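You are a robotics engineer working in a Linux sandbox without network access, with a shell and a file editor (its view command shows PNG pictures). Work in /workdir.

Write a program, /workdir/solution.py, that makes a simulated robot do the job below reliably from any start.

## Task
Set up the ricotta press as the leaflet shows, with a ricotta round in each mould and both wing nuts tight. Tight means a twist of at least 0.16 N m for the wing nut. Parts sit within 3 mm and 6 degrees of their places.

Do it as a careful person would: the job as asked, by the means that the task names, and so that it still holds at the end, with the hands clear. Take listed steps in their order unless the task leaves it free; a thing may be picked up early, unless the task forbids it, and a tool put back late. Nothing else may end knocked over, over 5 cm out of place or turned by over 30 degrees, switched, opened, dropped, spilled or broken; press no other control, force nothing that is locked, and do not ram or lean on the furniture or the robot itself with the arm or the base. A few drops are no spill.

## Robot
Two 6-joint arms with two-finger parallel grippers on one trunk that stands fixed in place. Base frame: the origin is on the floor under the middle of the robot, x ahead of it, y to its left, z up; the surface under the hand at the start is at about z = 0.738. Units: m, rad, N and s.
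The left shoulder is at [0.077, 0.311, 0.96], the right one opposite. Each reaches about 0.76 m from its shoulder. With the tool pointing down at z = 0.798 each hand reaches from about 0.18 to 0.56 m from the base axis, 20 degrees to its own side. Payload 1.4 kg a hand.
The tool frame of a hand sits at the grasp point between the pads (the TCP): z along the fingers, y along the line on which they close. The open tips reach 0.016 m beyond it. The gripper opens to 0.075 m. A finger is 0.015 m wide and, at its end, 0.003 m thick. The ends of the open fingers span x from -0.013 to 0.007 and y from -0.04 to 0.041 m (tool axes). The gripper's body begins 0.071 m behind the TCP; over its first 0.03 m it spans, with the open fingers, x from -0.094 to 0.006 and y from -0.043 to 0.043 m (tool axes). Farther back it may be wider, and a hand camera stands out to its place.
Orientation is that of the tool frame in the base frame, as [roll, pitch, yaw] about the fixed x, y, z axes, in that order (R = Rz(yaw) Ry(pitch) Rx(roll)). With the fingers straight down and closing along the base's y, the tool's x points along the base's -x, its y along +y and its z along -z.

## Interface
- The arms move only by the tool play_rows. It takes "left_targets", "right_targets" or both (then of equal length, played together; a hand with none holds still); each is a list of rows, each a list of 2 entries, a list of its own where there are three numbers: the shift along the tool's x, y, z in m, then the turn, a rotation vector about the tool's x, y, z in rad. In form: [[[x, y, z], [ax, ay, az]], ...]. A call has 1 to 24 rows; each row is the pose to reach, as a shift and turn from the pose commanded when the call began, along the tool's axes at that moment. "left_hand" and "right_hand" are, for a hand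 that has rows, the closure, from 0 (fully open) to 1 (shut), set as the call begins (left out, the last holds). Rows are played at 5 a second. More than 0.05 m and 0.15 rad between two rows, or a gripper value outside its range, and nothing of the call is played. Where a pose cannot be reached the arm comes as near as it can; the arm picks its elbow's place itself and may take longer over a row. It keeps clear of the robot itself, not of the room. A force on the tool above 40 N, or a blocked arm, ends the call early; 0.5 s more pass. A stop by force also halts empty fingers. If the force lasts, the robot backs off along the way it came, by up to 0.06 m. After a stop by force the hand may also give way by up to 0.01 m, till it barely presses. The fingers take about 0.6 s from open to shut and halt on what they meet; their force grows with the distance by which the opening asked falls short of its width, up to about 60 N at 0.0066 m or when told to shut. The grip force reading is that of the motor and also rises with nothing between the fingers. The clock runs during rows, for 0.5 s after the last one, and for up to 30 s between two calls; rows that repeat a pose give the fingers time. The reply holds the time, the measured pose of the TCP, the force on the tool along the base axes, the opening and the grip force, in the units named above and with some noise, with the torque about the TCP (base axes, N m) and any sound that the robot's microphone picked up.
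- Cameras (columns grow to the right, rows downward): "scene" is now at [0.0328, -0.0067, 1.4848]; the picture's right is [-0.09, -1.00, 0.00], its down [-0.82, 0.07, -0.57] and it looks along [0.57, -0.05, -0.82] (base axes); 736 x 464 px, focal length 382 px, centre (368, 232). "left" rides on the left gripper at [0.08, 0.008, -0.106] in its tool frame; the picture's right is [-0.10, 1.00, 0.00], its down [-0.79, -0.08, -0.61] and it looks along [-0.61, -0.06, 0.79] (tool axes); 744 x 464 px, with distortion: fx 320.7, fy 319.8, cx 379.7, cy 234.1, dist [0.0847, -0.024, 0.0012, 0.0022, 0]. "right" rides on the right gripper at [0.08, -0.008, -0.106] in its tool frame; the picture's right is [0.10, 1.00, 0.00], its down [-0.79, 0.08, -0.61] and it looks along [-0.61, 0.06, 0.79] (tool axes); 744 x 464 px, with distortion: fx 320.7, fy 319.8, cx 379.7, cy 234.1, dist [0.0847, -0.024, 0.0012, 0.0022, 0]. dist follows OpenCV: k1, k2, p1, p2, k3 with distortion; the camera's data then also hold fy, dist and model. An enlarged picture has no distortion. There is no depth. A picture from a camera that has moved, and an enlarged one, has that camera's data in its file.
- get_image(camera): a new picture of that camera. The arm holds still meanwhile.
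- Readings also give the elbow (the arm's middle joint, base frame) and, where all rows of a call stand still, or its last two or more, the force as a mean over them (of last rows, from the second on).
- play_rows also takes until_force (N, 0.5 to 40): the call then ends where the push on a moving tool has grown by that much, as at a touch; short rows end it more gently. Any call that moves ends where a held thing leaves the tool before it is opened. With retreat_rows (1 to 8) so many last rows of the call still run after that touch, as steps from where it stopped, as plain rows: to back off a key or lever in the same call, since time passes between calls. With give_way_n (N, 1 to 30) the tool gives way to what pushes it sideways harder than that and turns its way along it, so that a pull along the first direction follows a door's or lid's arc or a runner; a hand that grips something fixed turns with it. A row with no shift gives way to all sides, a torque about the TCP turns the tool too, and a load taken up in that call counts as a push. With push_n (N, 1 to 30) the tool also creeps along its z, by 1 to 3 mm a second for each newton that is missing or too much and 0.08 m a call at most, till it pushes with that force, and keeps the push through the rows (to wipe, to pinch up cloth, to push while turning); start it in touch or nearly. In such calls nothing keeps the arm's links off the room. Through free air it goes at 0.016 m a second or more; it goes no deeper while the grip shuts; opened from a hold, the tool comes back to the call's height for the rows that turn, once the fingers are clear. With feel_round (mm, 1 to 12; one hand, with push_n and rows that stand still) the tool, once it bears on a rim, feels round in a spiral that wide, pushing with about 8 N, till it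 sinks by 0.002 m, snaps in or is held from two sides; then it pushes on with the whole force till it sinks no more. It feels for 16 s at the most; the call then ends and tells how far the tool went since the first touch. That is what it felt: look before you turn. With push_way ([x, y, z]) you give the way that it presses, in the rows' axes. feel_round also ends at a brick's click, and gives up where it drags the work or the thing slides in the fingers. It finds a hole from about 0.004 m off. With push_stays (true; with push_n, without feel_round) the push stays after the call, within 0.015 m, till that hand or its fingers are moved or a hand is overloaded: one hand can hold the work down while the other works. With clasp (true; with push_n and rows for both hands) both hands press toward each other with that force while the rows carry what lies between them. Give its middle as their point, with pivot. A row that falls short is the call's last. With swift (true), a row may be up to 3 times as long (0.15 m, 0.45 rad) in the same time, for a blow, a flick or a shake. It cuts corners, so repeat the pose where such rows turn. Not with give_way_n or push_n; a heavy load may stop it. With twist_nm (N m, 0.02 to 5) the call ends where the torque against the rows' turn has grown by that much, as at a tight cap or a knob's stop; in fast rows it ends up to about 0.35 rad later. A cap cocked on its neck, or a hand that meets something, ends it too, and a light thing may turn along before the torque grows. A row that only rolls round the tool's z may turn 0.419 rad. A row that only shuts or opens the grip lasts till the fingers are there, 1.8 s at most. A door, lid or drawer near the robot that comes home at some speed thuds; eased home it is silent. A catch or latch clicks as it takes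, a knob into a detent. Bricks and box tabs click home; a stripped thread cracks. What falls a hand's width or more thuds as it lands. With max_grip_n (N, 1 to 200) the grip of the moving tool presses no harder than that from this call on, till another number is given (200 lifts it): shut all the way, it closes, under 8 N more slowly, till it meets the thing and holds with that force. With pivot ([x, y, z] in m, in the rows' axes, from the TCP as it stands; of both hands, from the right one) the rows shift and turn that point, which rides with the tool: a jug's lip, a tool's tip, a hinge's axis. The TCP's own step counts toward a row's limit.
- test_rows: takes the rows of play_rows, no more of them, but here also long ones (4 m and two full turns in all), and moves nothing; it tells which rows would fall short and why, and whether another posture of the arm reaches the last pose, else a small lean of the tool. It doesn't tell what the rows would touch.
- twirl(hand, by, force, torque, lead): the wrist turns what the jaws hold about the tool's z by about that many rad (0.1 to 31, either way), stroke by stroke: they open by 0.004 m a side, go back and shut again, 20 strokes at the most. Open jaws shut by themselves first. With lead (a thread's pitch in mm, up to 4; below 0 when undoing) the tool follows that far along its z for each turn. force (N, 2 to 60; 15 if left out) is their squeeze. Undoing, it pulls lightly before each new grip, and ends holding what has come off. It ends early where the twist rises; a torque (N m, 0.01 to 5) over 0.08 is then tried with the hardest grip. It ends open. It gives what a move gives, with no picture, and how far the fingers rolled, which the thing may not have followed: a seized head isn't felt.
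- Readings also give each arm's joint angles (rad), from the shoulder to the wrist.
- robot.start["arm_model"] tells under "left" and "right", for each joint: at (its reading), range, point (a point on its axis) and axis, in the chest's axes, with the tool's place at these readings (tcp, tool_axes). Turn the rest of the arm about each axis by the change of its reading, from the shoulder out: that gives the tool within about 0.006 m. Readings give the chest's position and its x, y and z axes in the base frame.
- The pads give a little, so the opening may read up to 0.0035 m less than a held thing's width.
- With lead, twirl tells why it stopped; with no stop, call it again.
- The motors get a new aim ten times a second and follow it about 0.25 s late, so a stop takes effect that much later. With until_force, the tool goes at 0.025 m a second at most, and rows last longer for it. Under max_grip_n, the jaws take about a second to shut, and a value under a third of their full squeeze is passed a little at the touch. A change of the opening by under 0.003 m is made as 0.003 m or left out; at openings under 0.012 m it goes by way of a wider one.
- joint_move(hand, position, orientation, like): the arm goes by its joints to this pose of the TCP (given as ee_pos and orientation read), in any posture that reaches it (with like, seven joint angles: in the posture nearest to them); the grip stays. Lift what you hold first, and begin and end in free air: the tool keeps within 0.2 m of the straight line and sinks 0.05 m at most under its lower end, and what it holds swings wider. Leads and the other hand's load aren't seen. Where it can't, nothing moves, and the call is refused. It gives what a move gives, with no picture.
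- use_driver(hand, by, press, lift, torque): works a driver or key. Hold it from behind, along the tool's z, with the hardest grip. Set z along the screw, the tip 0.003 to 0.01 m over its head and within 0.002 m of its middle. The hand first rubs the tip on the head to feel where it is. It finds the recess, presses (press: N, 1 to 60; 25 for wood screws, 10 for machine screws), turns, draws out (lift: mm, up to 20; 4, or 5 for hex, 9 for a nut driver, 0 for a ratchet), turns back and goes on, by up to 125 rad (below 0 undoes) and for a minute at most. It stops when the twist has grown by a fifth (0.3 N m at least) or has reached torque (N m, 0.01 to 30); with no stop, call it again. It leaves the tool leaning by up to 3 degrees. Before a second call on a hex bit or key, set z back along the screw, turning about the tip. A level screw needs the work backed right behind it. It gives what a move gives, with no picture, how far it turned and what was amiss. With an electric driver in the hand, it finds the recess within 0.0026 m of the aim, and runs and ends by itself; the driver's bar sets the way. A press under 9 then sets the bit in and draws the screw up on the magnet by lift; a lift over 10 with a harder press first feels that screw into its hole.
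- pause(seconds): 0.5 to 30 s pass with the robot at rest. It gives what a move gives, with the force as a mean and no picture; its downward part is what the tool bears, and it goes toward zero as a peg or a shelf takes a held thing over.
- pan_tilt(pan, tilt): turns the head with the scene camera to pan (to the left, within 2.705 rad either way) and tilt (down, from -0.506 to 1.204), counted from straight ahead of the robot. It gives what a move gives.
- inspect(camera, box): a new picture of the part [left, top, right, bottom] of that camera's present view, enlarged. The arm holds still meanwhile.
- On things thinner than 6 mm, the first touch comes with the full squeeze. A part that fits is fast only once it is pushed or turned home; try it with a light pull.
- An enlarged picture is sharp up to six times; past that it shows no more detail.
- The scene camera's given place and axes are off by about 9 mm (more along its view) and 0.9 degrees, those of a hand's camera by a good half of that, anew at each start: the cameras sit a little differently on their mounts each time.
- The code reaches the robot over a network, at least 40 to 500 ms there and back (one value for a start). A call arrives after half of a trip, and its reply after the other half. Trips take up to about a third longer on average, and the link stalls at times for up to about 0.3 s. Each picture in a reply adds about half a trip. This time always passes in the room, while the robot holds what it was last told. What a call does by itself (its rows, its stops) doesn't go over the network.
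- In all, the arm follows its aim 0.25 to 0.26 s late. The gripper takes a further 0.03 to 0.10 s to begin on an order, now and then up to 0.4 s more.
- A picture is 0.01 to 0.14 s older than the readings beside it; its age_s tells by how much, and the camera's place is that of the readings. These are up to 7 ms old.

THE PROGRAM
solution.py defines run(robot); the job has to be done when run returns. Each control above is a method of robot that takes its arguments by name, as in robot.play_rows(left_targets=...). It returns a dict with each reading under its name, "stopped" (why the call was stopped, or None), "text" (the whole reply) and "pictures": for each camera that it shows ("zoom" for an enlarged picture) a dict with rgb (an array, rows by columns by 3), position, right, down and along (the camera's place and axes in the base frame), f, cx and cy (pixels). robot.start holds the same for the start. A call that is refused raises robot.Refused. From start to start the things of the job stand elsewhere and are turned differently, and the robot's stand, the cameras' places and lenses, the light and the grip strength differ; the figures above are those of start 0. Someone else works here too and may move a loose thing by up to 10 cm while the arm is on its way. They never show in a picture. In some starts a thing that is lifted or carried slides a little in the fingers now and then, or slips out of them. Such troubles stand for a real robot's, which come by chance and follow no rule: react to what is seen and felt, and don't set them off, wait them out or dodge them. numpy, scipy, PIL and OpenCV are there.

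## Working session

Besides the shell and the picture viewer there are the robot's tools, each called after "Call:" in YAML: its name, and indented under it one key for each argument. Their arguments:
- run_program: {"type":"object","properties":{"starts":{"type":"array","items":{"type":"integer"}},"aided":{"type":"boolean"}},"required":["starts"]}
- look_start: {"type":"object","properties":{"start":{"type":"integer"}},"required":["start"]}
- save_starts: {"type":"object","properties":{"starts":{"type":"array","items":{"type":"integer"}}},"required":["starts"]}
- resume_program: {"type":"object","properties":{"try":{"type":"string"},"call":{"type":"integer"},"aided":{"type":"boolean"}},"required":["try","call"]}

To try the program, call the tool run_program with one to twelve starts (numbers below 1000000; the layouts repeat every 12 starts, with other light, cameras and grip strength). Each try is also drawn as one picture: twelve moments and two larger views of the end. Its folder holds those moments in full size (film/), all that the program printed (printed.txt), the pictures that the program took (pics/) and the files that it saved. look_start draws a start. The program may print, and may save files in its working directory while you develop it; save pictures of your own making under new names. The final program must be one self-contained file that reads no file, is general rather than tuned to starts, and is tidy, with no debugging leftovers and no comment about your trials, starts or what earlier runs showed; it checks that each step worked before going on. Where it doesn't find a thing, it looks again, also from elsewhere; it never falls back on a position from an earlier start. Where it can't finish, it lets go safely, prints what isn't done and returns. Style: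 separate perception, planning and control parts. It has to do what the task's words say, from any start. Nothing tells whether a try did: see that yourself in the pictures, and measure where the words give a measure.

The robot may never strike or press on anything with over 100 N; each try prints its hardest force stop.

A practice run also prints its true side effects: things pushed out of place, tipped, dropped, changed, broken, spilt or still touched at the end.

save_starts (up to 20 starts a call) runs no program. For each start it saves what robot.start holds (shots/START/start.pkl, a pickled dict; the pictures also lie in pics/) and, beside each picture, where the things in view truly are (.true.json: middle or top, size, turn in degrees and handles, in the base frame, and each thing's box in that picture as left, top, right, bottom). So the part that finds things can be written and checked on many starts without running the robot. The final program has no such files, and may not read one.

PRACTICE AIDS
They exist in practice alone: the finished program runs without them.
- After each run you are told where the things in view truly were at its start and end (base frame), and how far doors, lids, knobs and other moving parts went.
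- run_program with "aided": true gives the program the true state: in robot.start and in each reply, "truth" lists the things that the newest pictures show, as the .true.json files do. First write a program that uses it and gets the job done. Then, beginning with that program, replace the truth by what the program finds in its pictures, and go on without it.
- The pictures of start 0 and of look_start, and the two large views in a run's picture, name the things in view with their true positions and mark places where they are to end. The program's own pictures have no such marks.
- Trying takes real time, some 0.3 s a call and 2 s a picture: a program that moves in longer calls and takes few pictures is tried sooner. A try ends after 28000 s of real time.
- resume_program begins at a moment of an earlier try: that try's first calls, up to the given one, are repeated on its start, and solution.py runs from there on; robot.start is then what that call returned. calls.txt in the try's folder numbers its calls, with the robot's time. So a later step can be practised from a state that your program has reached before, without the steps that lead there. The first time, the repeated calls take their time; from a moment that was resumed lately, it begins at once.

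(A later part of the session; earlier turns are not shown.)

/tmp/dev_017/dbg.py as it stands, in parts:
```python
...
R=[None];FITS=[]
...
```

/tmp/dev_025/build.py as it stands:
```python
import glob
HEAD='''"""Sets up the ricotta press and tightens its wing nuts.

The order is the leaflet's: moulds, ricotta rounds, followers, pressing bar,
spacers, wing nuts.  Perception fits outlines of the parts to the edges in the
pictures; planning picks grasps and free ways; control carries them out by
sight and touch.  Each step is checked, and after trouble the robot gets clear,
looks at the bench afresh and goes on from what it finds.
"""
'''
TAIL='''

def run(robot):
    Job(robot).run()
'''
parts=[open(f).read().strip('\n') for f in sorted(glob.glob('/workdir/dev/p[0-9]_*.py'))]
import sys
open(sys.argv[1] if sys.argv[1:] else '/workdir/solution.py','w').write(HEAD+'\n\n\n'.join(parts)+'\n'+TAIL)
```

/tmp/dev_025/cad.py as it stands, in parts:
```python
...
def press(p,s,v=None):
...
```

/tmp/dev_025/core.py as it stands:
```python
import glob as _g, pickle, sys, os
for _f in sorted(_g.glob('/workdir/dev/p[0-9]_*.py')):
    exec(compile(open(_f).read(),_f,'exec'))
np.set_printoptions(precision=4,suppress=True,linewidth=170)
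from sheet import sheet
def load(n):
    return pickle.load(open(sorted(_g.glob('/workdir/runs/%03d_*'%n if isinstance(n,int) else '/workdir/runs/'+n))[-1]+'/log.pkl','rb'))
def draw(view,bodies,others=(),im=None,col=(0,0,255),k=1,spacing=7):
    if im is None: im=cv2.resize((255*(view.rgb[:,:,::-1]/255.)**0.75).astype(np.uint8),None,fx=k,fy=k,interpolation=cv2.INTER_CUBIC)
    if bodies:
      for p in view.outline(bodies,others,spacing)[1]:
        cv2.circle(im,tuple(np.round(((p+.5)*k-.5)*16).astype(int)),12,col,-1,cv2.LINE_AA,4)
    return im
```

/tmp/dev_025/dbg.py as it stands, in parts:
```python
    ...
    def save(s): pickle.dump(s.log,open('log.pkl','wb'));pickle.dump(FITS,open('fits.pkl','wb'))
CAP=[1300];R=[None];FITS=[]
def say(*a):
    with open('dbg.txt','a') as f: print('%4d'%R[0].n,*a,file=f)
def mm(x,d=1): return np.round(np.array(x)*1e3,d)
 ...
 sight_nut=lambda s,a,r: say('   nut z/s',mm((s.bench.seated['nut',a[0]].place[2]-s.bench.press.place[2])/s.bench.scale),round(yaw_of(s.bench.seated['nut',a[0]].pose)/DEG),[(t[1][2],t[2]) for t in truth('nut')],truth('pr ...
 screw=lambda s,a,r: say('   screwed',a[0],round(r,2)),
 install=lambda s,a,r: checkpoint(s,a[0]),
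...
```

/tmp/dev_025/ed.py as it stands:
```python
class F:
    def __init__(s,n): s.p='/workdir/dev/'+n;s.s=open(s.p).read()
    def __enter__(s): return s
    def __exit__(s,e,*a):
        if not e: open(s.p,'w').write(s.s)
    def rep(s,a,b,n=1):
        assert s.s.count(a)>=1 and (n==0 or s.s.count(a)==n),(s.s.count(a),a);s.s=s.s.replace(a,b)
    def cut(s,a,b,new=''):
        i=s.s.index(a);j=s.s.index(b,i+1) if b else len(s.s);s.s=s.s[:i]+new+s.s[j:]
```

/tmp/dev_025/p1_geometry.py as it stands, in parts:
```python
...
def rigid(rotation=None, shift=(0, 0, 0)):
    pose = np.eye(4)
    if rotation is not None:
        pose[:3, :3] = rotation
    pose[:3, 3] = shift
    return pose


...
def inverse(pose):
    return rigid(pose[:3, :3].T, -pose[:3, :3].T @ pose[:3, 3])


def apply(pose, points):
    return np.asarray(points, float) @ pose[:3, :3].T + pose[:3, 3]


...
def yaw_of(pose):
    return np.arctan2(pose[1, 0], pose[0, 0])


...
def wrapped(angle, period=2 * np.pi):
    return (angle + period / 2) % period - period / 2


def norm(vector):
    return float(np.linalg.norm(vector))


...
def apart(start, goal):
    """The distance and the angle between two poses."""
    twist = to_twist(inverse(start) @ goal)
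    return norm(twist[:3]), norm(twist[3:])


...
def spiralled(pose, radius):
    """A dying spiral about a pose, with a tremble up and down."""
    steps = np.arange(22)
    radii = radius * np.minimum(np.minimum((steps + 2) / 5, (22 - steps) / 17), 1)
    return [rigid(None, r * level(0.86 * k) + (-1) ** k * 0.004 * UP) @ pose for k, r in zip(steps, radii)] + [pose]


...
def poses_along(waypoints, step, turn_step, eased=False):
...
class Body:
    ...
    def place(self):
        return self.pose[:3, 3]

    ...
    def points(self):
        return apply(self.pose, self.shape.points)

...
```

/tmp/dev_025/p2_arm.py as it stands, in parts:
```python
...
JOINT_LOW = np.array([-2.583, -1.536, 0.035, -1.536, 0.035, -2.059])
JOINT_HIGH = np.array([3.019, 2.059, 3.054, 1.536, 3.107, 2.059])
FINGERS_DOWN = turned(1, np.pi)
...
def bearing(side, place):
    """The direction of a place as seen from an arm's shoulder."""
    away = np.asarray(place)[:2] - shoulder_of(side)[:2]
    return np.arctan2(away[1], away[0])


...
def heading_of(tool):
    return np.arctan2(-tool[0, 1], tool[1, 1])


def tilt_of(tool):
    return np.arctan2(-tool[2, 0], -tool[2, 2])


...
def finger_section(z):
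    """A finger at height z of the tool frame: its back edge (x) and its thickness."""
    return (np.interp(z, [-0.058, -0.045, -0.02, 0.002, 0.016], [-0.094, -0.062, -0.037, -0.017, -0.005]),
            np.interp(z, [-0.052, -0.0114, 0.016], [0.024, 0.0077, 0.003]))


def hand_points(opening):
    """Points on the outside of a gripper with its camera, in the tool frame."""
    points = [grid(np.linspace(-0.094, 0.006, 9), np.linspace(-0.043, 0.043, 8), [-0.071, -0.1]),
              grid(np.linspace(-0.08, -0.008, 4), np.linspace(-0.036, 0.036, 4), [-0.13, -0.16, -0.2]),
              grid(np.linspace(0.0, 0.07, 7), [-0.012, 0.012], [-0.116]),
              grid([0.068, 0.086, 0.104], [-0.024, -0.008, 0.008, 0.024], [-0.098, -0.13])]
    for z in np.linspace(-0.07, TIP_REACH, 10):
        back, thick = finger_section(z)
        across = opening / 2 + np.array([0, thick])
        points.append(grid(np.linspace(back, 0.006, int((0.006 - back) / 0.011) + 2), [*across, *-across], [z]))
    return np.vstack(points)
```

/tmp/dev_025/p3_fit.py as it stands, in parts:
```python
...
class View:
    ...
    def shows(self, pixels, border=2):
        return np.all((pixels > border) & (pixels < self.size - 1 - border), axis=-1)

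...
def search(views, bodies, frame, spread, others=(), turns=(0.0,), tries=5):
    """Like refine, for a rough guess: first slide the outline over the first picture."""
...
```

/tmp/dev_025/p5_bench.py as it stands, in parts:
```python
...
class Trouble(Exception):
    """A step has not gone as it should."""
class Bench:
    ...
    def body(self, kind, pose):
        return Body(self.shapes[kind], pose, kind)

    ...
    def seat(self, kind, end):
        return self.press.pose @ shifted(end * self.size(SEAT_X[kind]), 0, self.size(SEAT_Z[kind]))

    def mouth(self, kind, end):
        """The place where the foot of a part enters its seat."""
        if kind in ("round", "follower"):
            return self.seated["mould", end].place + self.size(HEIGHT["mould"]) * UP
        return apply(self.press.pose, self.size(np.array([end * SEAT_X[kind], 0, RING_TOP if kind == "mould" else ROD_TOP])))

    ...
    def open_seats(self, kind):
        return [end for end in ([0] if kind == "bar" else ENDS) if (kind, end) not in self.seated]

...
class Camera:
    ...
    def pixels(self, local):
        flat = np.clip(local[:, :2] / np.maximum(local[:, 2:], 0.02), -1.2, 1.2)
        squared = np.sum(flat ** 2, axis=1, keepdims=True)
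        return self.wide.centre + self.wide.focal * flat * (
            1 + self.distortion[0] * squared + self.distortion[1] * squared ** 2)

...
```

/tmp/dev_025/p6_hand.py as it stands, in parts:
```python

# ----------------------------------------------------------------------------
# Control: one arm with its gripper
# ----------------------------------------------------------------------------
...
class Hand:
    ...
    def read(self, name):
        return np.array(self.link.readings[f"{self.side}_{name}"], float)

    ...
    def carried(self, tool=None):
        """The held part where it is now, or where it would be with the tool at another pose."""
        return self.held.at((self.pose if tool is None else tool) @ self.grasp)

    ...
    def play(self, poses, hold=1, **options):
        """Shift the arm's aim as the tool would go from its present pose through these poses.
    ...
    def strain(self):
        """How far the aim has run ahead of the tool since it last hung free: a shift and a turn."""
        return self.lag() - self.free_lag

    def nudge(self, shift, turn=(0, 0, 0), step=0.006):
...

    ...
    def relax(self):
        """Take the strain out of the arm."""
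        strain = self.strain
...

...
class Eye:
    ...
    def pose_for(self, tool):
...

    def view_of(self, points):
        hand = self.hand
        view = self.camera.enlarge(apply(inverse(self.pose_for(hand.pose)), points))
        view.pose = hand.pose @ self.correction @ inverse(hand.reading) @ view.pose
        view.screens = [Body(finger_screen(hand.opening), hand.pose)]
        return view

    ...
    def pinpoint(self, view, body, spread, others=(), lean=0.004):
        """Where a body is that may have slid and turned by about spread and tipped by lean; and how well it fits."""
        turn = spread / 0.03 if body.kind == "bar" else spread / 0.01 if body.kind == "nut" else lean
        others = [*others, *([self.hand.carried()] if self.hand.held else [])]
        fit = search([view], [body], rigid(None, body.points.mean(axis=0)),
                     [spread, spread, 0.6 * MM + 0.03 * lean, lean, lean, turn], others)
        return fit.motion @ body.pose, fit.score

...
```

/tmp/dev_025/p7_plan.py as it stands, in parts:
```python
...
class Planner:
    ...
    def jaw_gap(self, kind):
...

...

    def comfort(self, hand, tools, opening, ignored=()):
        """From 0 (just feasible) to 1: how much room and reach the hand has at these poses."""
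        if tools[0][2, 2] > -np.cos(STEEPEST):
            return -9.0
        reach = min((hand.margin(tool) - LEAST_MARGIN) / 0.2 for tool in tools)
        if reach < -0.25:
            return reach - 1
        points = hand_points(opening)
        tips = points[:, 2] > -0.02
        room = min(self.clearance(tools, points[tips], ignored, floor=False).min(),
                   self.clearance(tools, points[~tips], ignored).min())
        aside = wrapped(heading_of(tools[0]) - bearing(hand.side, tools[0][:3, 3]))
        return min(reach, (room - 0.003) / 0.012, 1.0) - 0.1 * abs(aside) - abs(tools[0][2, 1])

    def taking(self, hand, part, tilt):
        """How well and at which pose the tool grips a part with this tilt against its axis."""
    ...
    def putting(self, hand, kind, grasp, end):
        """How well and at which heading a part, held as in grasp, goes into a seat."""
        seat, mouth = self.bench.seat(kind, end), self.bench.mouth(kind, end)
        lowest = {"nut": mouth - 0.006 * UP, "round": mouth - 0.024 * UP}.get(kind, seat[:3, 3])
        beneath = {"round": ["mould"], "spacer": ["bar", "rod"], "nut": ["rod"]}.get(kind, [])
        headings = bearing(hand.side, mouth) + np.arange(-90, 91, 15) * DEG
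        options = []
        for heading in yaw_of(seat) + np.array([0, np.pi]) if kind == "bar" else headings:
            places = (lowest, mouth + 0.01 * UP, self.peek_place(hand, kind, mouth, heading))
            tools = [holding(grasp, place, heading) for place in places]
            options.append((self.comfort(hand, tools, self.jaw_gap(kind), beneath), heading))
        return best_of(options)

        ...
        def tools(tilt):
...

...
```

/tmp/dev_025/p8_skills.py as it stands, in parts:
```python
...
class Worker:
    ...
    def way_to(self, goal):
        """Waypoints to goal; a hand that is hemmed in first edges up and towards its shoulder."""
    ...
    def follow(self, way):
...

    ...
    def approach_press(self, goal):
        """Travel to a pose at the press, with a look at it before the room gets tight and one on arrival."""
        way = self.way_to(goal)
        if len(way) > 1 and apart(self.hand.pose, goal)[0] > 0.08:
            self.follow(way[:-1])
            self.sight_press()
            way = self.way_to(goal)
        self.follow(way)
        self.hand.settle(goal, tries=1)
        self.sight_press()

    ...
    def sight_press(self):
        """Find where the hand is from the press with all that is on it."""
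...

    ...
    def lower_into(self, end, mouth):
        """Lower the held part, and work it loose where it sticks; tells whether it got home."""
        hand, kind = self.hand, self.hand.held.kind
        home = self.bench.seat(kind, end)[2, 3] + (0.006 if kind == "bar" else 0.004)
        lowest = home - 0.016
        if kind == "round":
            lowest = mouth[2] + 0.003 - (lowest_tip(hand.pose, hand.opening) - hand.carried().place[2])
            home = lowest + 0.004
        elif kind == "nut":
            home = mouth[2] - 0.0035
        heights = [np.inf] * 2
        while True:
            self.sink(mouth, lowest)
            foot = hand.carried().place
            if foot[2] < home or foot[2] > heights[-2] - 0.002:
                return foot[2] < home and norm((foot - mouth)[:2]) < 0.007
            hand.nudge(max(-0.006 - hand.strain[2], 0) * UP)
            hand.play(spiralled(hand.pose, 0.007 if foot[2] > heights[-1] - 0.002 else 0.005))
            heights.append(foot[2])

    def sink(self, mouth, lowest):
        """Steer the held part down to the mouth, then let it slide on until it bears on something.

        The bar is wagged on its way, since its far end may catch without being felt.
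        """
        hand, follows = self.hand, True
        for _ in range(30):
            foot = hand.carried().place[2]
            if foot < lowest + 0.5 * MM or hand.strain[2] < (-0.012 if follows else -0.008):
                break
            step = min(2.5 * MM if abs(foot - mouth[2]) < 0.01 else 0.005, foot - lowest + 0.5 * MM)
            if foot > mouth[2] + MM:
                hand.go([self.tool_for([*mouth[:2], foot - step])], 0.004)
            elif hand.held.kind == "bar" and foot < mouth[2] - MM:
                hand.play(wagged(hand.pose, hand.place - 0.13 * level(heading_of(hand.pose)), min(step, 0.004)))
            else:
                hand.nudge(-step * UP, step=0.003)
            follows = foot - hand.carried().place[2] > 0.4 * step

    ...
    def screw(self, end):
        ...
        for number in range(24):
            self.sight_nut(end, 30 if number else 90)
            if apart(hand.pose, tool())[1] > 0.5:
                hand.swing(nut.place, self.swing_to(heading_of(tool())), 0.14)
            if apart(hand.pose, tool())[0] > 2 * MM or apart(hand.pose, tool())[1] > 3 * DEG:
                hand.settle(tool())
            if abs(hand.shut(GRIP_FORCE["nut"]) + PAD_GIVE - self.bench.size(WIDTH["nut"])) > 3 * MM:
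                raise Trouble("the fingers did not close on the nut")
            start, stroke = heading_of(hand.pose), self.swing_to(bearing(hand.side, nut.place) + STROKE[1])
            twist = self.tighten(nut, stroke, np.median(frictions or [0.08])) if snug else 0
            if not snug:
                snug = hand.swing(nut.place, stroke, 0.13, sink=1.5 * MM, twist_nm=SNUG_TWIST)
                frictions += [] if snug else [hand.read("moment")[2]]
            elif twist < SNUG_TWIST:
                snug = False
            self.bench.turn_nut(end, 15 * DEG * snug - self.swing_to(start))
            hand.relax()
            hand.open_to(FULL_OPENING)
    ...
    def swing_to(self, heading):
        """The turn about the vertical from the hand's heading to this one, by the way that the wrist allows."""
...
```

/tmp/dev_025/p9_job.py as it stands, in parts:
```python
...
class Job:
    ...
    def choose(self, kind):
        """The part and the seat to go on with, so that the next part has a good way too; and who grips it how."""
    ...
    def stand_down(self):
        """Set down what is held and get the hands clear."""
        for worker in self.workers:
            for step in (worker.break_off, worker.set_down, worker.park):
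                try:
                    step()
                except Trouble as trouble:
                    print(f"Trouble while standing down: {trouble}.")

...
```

```bash
cd /workdir/dev && cat > /tmp/e1.py <<'E'
import sys; sys.path.insert(0,'/workdir/dev')
from ed import F
with F('p2_arm.py') as f:
    f.rep("JOINT_HIGH = np.array([3.019,","JOINT_HIGH = np.array([1.2,")
    f.rep('''        back, thick = finger_section(z)
        across = opening / 2 + np.array([0, thick])
''','''        back = np.interp(z, [-0.058, -0.02, 0.002, 0.016], [-0.094, -0.048, -0.02, -0.005])
        across = opening / 2 + np.array([0, finger_section(z)[1]])
''')
    f.rep('"""Points on the outside of a gripper with its camera, in the tool frame."""','"""Points on the hulls of a gripper\'s body, camera and fingers, in the tool frame."""')
with F('p6_hand.py') as f:
    f.rep('''    def view_of(self, points):
        hand = self.hand
''','''    def would_see(self, tool, place):
        local = apply(inverse(self.pose_for(tool)), [place])
        return 0 < local[0, 2] < 0.35 and self.camera.wide.shows(self.camera.pixels(local), 10)[0]

    def view_of(self, points):
        hand = self.hand
''')
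    f.rep('''        fit = search([view], [body], rigid(None, body.points.mean(axis=0)),
                     [spread, spread, 0.6 * MM + 0.03 * lean, lean, lean, turn], others)
''','''        rise = 0.1 * MM if body.kind == "rod" else 0.6 * MM + 0.03 * lean
        fit = search([view], [body], rigid(None, body.points.mean(axis=0)),
                     [spread, spread, rise, lean, lean, turn], others)
''')
with F('p8_skills.py') as f:
    f.rep('''        way = self.way_to(goal)
        if len(way) > 1 and apart(self.hand.pose, goal)[0] > 0.08:
            self.follow(way[:-1])
            self.sight_press()
''','''        way = self.way_to(goal)
        looks = [[*way[:number], pose] for number, leg in enumerate(zip([self.hand.pose, *way], way[:-1]))
                 for pose in poses_along(leg, 0.02, 0.2) if self.eye.would_see(pose, goal[:3, 3] - 0.06 * UP)]
        if looks and apart(self.hand.pose, goal)[0] > 0.08:
            self.follow(looks[-1])
            self.sight_press()
''')
    f.cut('''        elif kind == "nut":
            home = mouth[2] - 0.0035''','''    def sink(self''','''        elif kind == "nut":
            home = mouth[2] - 0.002
        heights = [np.inf] * 2
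        while True:
            self.sink(mouth, lowest)
            foot = hand.carried().place
            if foot[2] < home and norm((foot - mouth)[:2]) > 0.007 or foot[2] > mouth[2] + 0.007:
                return False
            if foot[2] < home and (kind != "nut" or len(heights) > 2 and self.is_caught()):
                return True
            if foot[2] > heights[-2] - 0.002:
                return False
            hand.nudge((-0.006 - hand.strain[2]) * UP)
            hand.play(spiralled(hand.pose, 0.007 if foot[2] > heights[-1] - 0.002 else 0.005))
            heights.append(foot[2])

    def is_caught(self):
        """Whether the held part is kept from moving to either side, as by a rod through it."""
        hand, places = self.hand, []
        hand.relax()
        way = 0.009 * hand.pose[:3, 1]
        for share in (1, -2, 1):
            hand.nudge(share * way)
            places.append(hand.place)
        return norm(places[0] - places[1]) < 0.006

''')
    f.rep('''            start, stroke = heading_of(hand.pose), self.swing_to(bearing(hand.side, nut.place) + STROKE[1])
''','''            start = heading_of(hand.pose)
            stroke = self.swing_to(bearing(hand.side, nut.place) + (-STROKE[0] if snug else STROKE[1]))
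''')
E
python3 /tmp/e1.py && /tmp/L 025_start151 640 666 130 | head -40; grep -h "sink foot" /workdir/runs/025_start*/dbg.txt | awk '{print}' | sed 's/  */ /g;s/\[ /[/g' | awk '{z=$6+0; if (z>2) print}' | cut -c1-110 | head -20
```

```text
 642 fit locate press 12 sc 0.52 n 937 cost 1.6 [ 3.5 0.3 -0.8] [1. 0.9 0.8]
 644 settle [5.7 0.6 0. ] [ 0.1 -0.4 0.1]
 645 fit locate press 12 sc 0.51 n 245 cost 0.1 [-1. -1.5 0.7] [-0.1 0.1 -0.6]
 646 settle [-0.7 -0.2 1.3] [ 0.1 -0.2 -0.2]
 647 fit weigh_up_grasp nut 1 sc 0.46 n 209 cost 1.5 [ 0.5 0.2 -0. ] [0.4 0.3 0.8]
 647 fit locate press 12 sc 0.49 n 242 cost 1.5 [ 1.3 2. -2.4] [0.6 0.5 0.7]
 648 fit pinpoint rod 1 sc 0.54 n 80 cost 73.3 [-3.6 -3.9 5. ] [-0.5 -0.3 0. ]
 652 settle [ 0.2 -0.1 1.9] [-0. -0.4 0. ]
 660 sink foot-mouth [ 0.2 -0.8 -3.9] z/s 171.0 strain [ -0.3 0.5 -10. ] F [2.6 3.1 5. ]
 660 >> release 1
 664 fit locate press 13 sc 0.36 n 386 cost 2.2 [ 4.5 0.9 -2.5] [-0.8 -1.2 -0.5]
 665 fit judge_seat nut 1 sc 0.26 n 228 cost 17.2 [ -5.9 -10. -7.2] [-0.3 1.6 -0.1]
 665 judge nut absent [ 90.8 5.6 161.3] 2 true []
 665 TROUBLE the nut is not seen in its seat ['work', 'install', 'put', 'release']
 395 sink foot-mouth [1.2 0.9 8.3] z/s 183.5 strain [0. -1.4 -8.6] F [0.4 0.7 0.2]
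 447 sink foot-mouth [-0.1 0.6 9.4] z/s 184.7 strain [0.6 -0.7 -8.9] F [-1.7 -0.6 -0.8]
 190 sink foot-mouth [0.4 2.8 10.8] z/s 45.6 strain [-0.2 -4.7 -8.9] F [-8.6 -4.8 13.4]
 193 sink foot-mouth [-0.6 3. 10. ] z/s 44.9 strain [0.6 -7.4 -10.1] F [-6.8 -5.1 14.9]
 481 sink foot-mouth [-0.6 0.4 4.7] z/s 179.0 strain [0.2 -0.9 -9.9] F [0. -1. 1.2]
 561 sink foot-mouth [0.7 0.5 3.1] z/s 177.7 strain [-2. -0.8 -9.4] F [0.9 1.4 5.5]
 564 sink foot-mouth [1.1 0.6 2.9] z/s 177.5 strain [-3.1 -2. -8.2] F [-1.8 -0.2 0.9]
 567 sink foot-mouth [1.7 0.1 3. ] z/s 177.6 strain [-5.7 -1.2 -8.6] F [1.6 0.5 4.9]
 583 sink foot-mouth [0.5 0.6 3. ] z/s 177.6 strain [-2.6 -3.4 -9.6] F [0.6 1.3 5. ]
 324 sink foot-mouth [1.1 -0.8 2.6] z/s 89.1 strain [-3.8 1.9 -8.3] F [0.5 0.1 -0.7]
 602 sink foot-mouth [0.8 0.5 10.1] z/s 185.1 strain [-0.2 0.2 -8.1] F [0.2 0.2 0. ]
 191 sink foot-mouth [0. -0.6 10.4] z/s 45.5 strain [2.1 2.4 -10. ] F [-8.5 -4.9 7.7]
 194 sink foot-mouth [0.1 2.5 9.8] z/s 44.9 strain [2.2 -2.9 -10.4] F [-9.3 -0.1 7.4]
 222 sink foot-mouth [0.2 -0.3 9.9] z/s 45.0 strain [-0.2 1.1 -9.5] F [-5.5 -2.7 6.7]
 226 sink foot-mouth [-1.3 0.5 9. ] z/s 44.2 strain [3.2 -0.3 -10.2] F [-6.2 -3.7 8. ]
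 229 sink foot-mouth [-1.9 -0. 9.2] z/s 44.3 strain [5.2 -0.1 -8.6] F [-7.5 -2.5 8. ]
 243 sink foot-mouth [1.7 3. 11.1] z/s 46.2 strain [-2.7 -4.9 -8.6] F [-10.2 -0.2 12.5]
 279 sink foot-mouth [6.6 4.2 11.8] z/s 46.8 strain [-4.8 -27.1 -11.6] F [-10.1 3.7 14.8]
 282 sink foot-mouth [3.4 -1. 12. ] z/s 47.0 strain [-4.5 -21.7 -11.2] F [-9.4 4.1 12.8]
 285 sink foot-mouth [-0.2 -3. 11.6] z/s 46.6 strain [-0.7 -17.3 -10.8] F [-9.5 -1.1 15.7]
```

```bash
cd /workdir/dev && cat > /tmp/e2.py <<'E'
import sys; sys.path.insert(0,'/workdir/dev')
from ed import F
with F('p8_skills.py') as f:
    f.rep('''            if foot[2] < home and norm((foot - mouth)[:2]) > 0.007 or foot[2] > mouth[2] + 0.007:
                return False
''','''            if foot[2] > mouth[2] + 0.007:
                raise Trouble(f"the hand meets something on the way to the {kind}'s seat")
            if foot[2] < home and norm((foot - mouth)[:2]) > 0.007:
                return False
''')
    f.rep('''            if foot < lowest + 0.5 * MM or hand.strain[2] < (-0.012 if follows else -0.008):
''','''            if foot < lowest + 0.5 * MM or hand.strain[2] < (-0.012 if follows or foot > mouth[2] + 0.005 else -0.008):
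''')
with F('p7_plan.py') as f:
    f.rep("def comfort(self, hand, tools, opening, ignored=()):","def comfort(self, hand, tools, opening, ignored=(), least_room=-0.003):")
    f.rep('''        aside = wrapped(heading_of(tools[0])''','''        if room < least_room:
            return room - 1
        aside = wrapped(heading_of(tools[0])''')
    f.rep("self.jaw_gap(kind), beneath), heading))","self.jaw_gap(kind), beneath, 0.002), heading))")
E
python3 /tmp/e2.py; cat > /tmp/plan.py <<'E'
import sys; sys.path.insert(0,'/workdir/dev')
from core import *
import glob,time
for d in sorted(glob.glob('/workdir/runs/%s_*'%sys.argv[1])):
    if not os.path.isdir(d): continue
    job=pickle.load(open(sorted(glob.glob(d+'/ck_*ready.pkl'),key=lambda p:int(p.split('ck_')[1].split('_')[0]))[0],'rb'))
    b=job.bench;out=[]
    for kind in ORDER:
        while b.open_seats(kind):
            try: part,end,w,tool=job.choose(kind)
            except Trouble as t: out.append('!!'+str(t));break
            g=inverse(tool)@part.pose
            put=job.planner.putting(w.hand,kind,g,end)[0]
            take=job.planner.taking(w.hand,part,tilt_of(tool))[0]
            if kind in ORDER[:3] or min(put,take)<.5: out.append('%s%s%d(%.1f,%.1f)'%(kind[0],w.hand.side[0],round(tilt_of(tool)/DEG),take,put))
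            b.loose.remove(part);b.seated[kind,end]=b.body(kind,b.seat(kind,end))
    print(d[-3:],'%.2f'%b.scale,np.round(b.press.place[:2]*1e3),round(yaw_of(b.press.pose)/DEG),*out)
E
python3 /tmp/plan.py 025
```

```text
144 0.91 [396. -20.] 87 ml45(1.0,0.8) ml35(1.0,0.7) rl35(1.0,1.0) rl10(1.0,1.0) fl15(1.0,0.8) fl6(1.0,1.0)
145 1.04 [368.  38.] 92 ml40(1.0,0.8) ml35(1.0,1.0) rl0(0.9,0.9) rl5(1.0,1.0) fl5(1.0,0.9) fl0(1.0,1.0)
146 1.07 [394. -29.] 85 ml45(0.8,1.0) ml35(1.0,0.6) rl20(1.0,0.9) rl15(1.0,1.0) fl30(1.0,1.0) fl5(1.0,1.0)
147 1.04 [368.  36.] 103 ml15(0.9,0.8) ml30(1.0,1.0) rl0(1.0,0.8) rl5(1.0,1.0) fl5(1.0,0.9) fl0(1.0,1.0)
148 1.01 [379.  50.] 99 ml15(1.0,0.8) ml35(1.0,1.0) rl0(1.0,0.9) rl5(1.0,1.0) fl0(1.0,0.9) fl0(1.0,1.0)
149 0.95 [384.  10.] 85 ml40(1.0,0.8) ml30(1.0,0.9) rl35(1.0,1.0) rl10(1.0,1.0) fl15(1.0,0.9) fl5(1.0,1.0)
150 1.03 [368. -62.] 85 ml40(1.0,0.8) ml35(1.0,1.0) rl30(1.0,1.0) rl10(1.0,1.0) fl30(1.0,1.0) fl10(1.0,1.0)
151 1.01 [339. -89.] 86 ml15(0.6,0.9) ml35(1.0,0.9) rl30(1.0,0.9) rl5(1.0,1.0) fr25(1.0,0.9) fl5(1.0,1.0)
152 1.05 [355. -42.] 81 ml40(1.0,0.6) ml35(1.0,0.9) rl34(1.0,1.0) rl5(1.0,1.0) fl30(1.0,1.0) fl5(1.0,1.0)
153 1.05 [377. -10.] 95 ml15(0.4,1.0) ml35(1.0,1.0) rl15(1.0,0.9) rl5(1.0,1.0) fl25(1.0,1.0) fl5(1.0,1.0)
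154 0.94 [389.  -4.] 79 ml0(0.9,0.9) ml5(1.0,0.9) rl10(1.0,0.9) rl0(1.0,0.9) fl11(1.0,0.9) fl1(1.0,0.9)
155 1.06 [356. -97.] 90 ml40(0.9,1.0) mr40(1.0,0.9) rl30(1.0,1.0) rl10(1.0,1.0) fr20(1.0,0.9) fl10(1.0,1.0)
```

```bash
cd /workdir && ls shots | wc -l && python3 - <<'E'
import json,glob,collections
c=collections.Counter()
for f in glob.glob('/workdir/shots/*/pics/*scene*.true.json'):
    d=json.load(open(f))
    for t in (d if isinstance(d,list) else d.get('things',d)):
        if isinstance(t,dict): c[t['name'],round(t.get('tilt',0)/5)*5]+=1
print(c)
E
cd dev && python3 - <<'E'
s=open('p6_hand.py').read()
i=s.index('# ----------------------------------------------------------------------------\n# Perception: the camera on a hand')
open('p6_eye.py','w').write(s[i:]);open('p8_hand.py','w').write(s[:i].strip('\n')+'\n')
import os;os.remove('p6_hand.py')
from ed import F
with F('p9_job.py') as f:
    f.rep('''                except Trouble as trouble:
                    print(f"Trouble: {trouble}.")''','''                except (Trouble, ValueError, cv2.error) as trouble:
                    print(f"Trouble: {trouble}.")''')
with F('dbg.py') as f:
    f.rep("except Trouble as t:","except (Trouble,ValueError,cv2.error) as t:")
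    f.rep(" screw=lambda"," is_caught=lambda s,a,r: say('   caught',r,[mm(np.array(x[2][s.hand.side+'_ee_pos'])-R[0].log[-4][2][s.hand.side+'_ee_pos']) for x in R[0].log[-3:]]),\n screw=lambda")
    f.rep("CAP=[1300]","CAP=[1500]")
E
ls p*; python3 build.py /tmp/sol.py && python3 -c "
import sys;sys.path.insert(0,'/tmp');import sol" && echo ok
```

```text
16
Counter({('cheese mould', 0): 32, ('ricotta round', 0): 32, ('wooden follower', 0): 32, ('wing nut', 0): 32, ('rod spacer', 0): 31, ('press base', 0): 16, ('pressing bar', 0): 16, ('press bar tray', 0): 16, ('curd tray', 0): 16, ('leaflet', 0): 1})
p1_geometry.py
p2_arm.py
p3_fit.py
p4_shapes.py
p5_bench.py
p6_eye.py
p7_plan.py
p8_hand.py
p8_skills.py
p9_job.py
plot.py
ok
```

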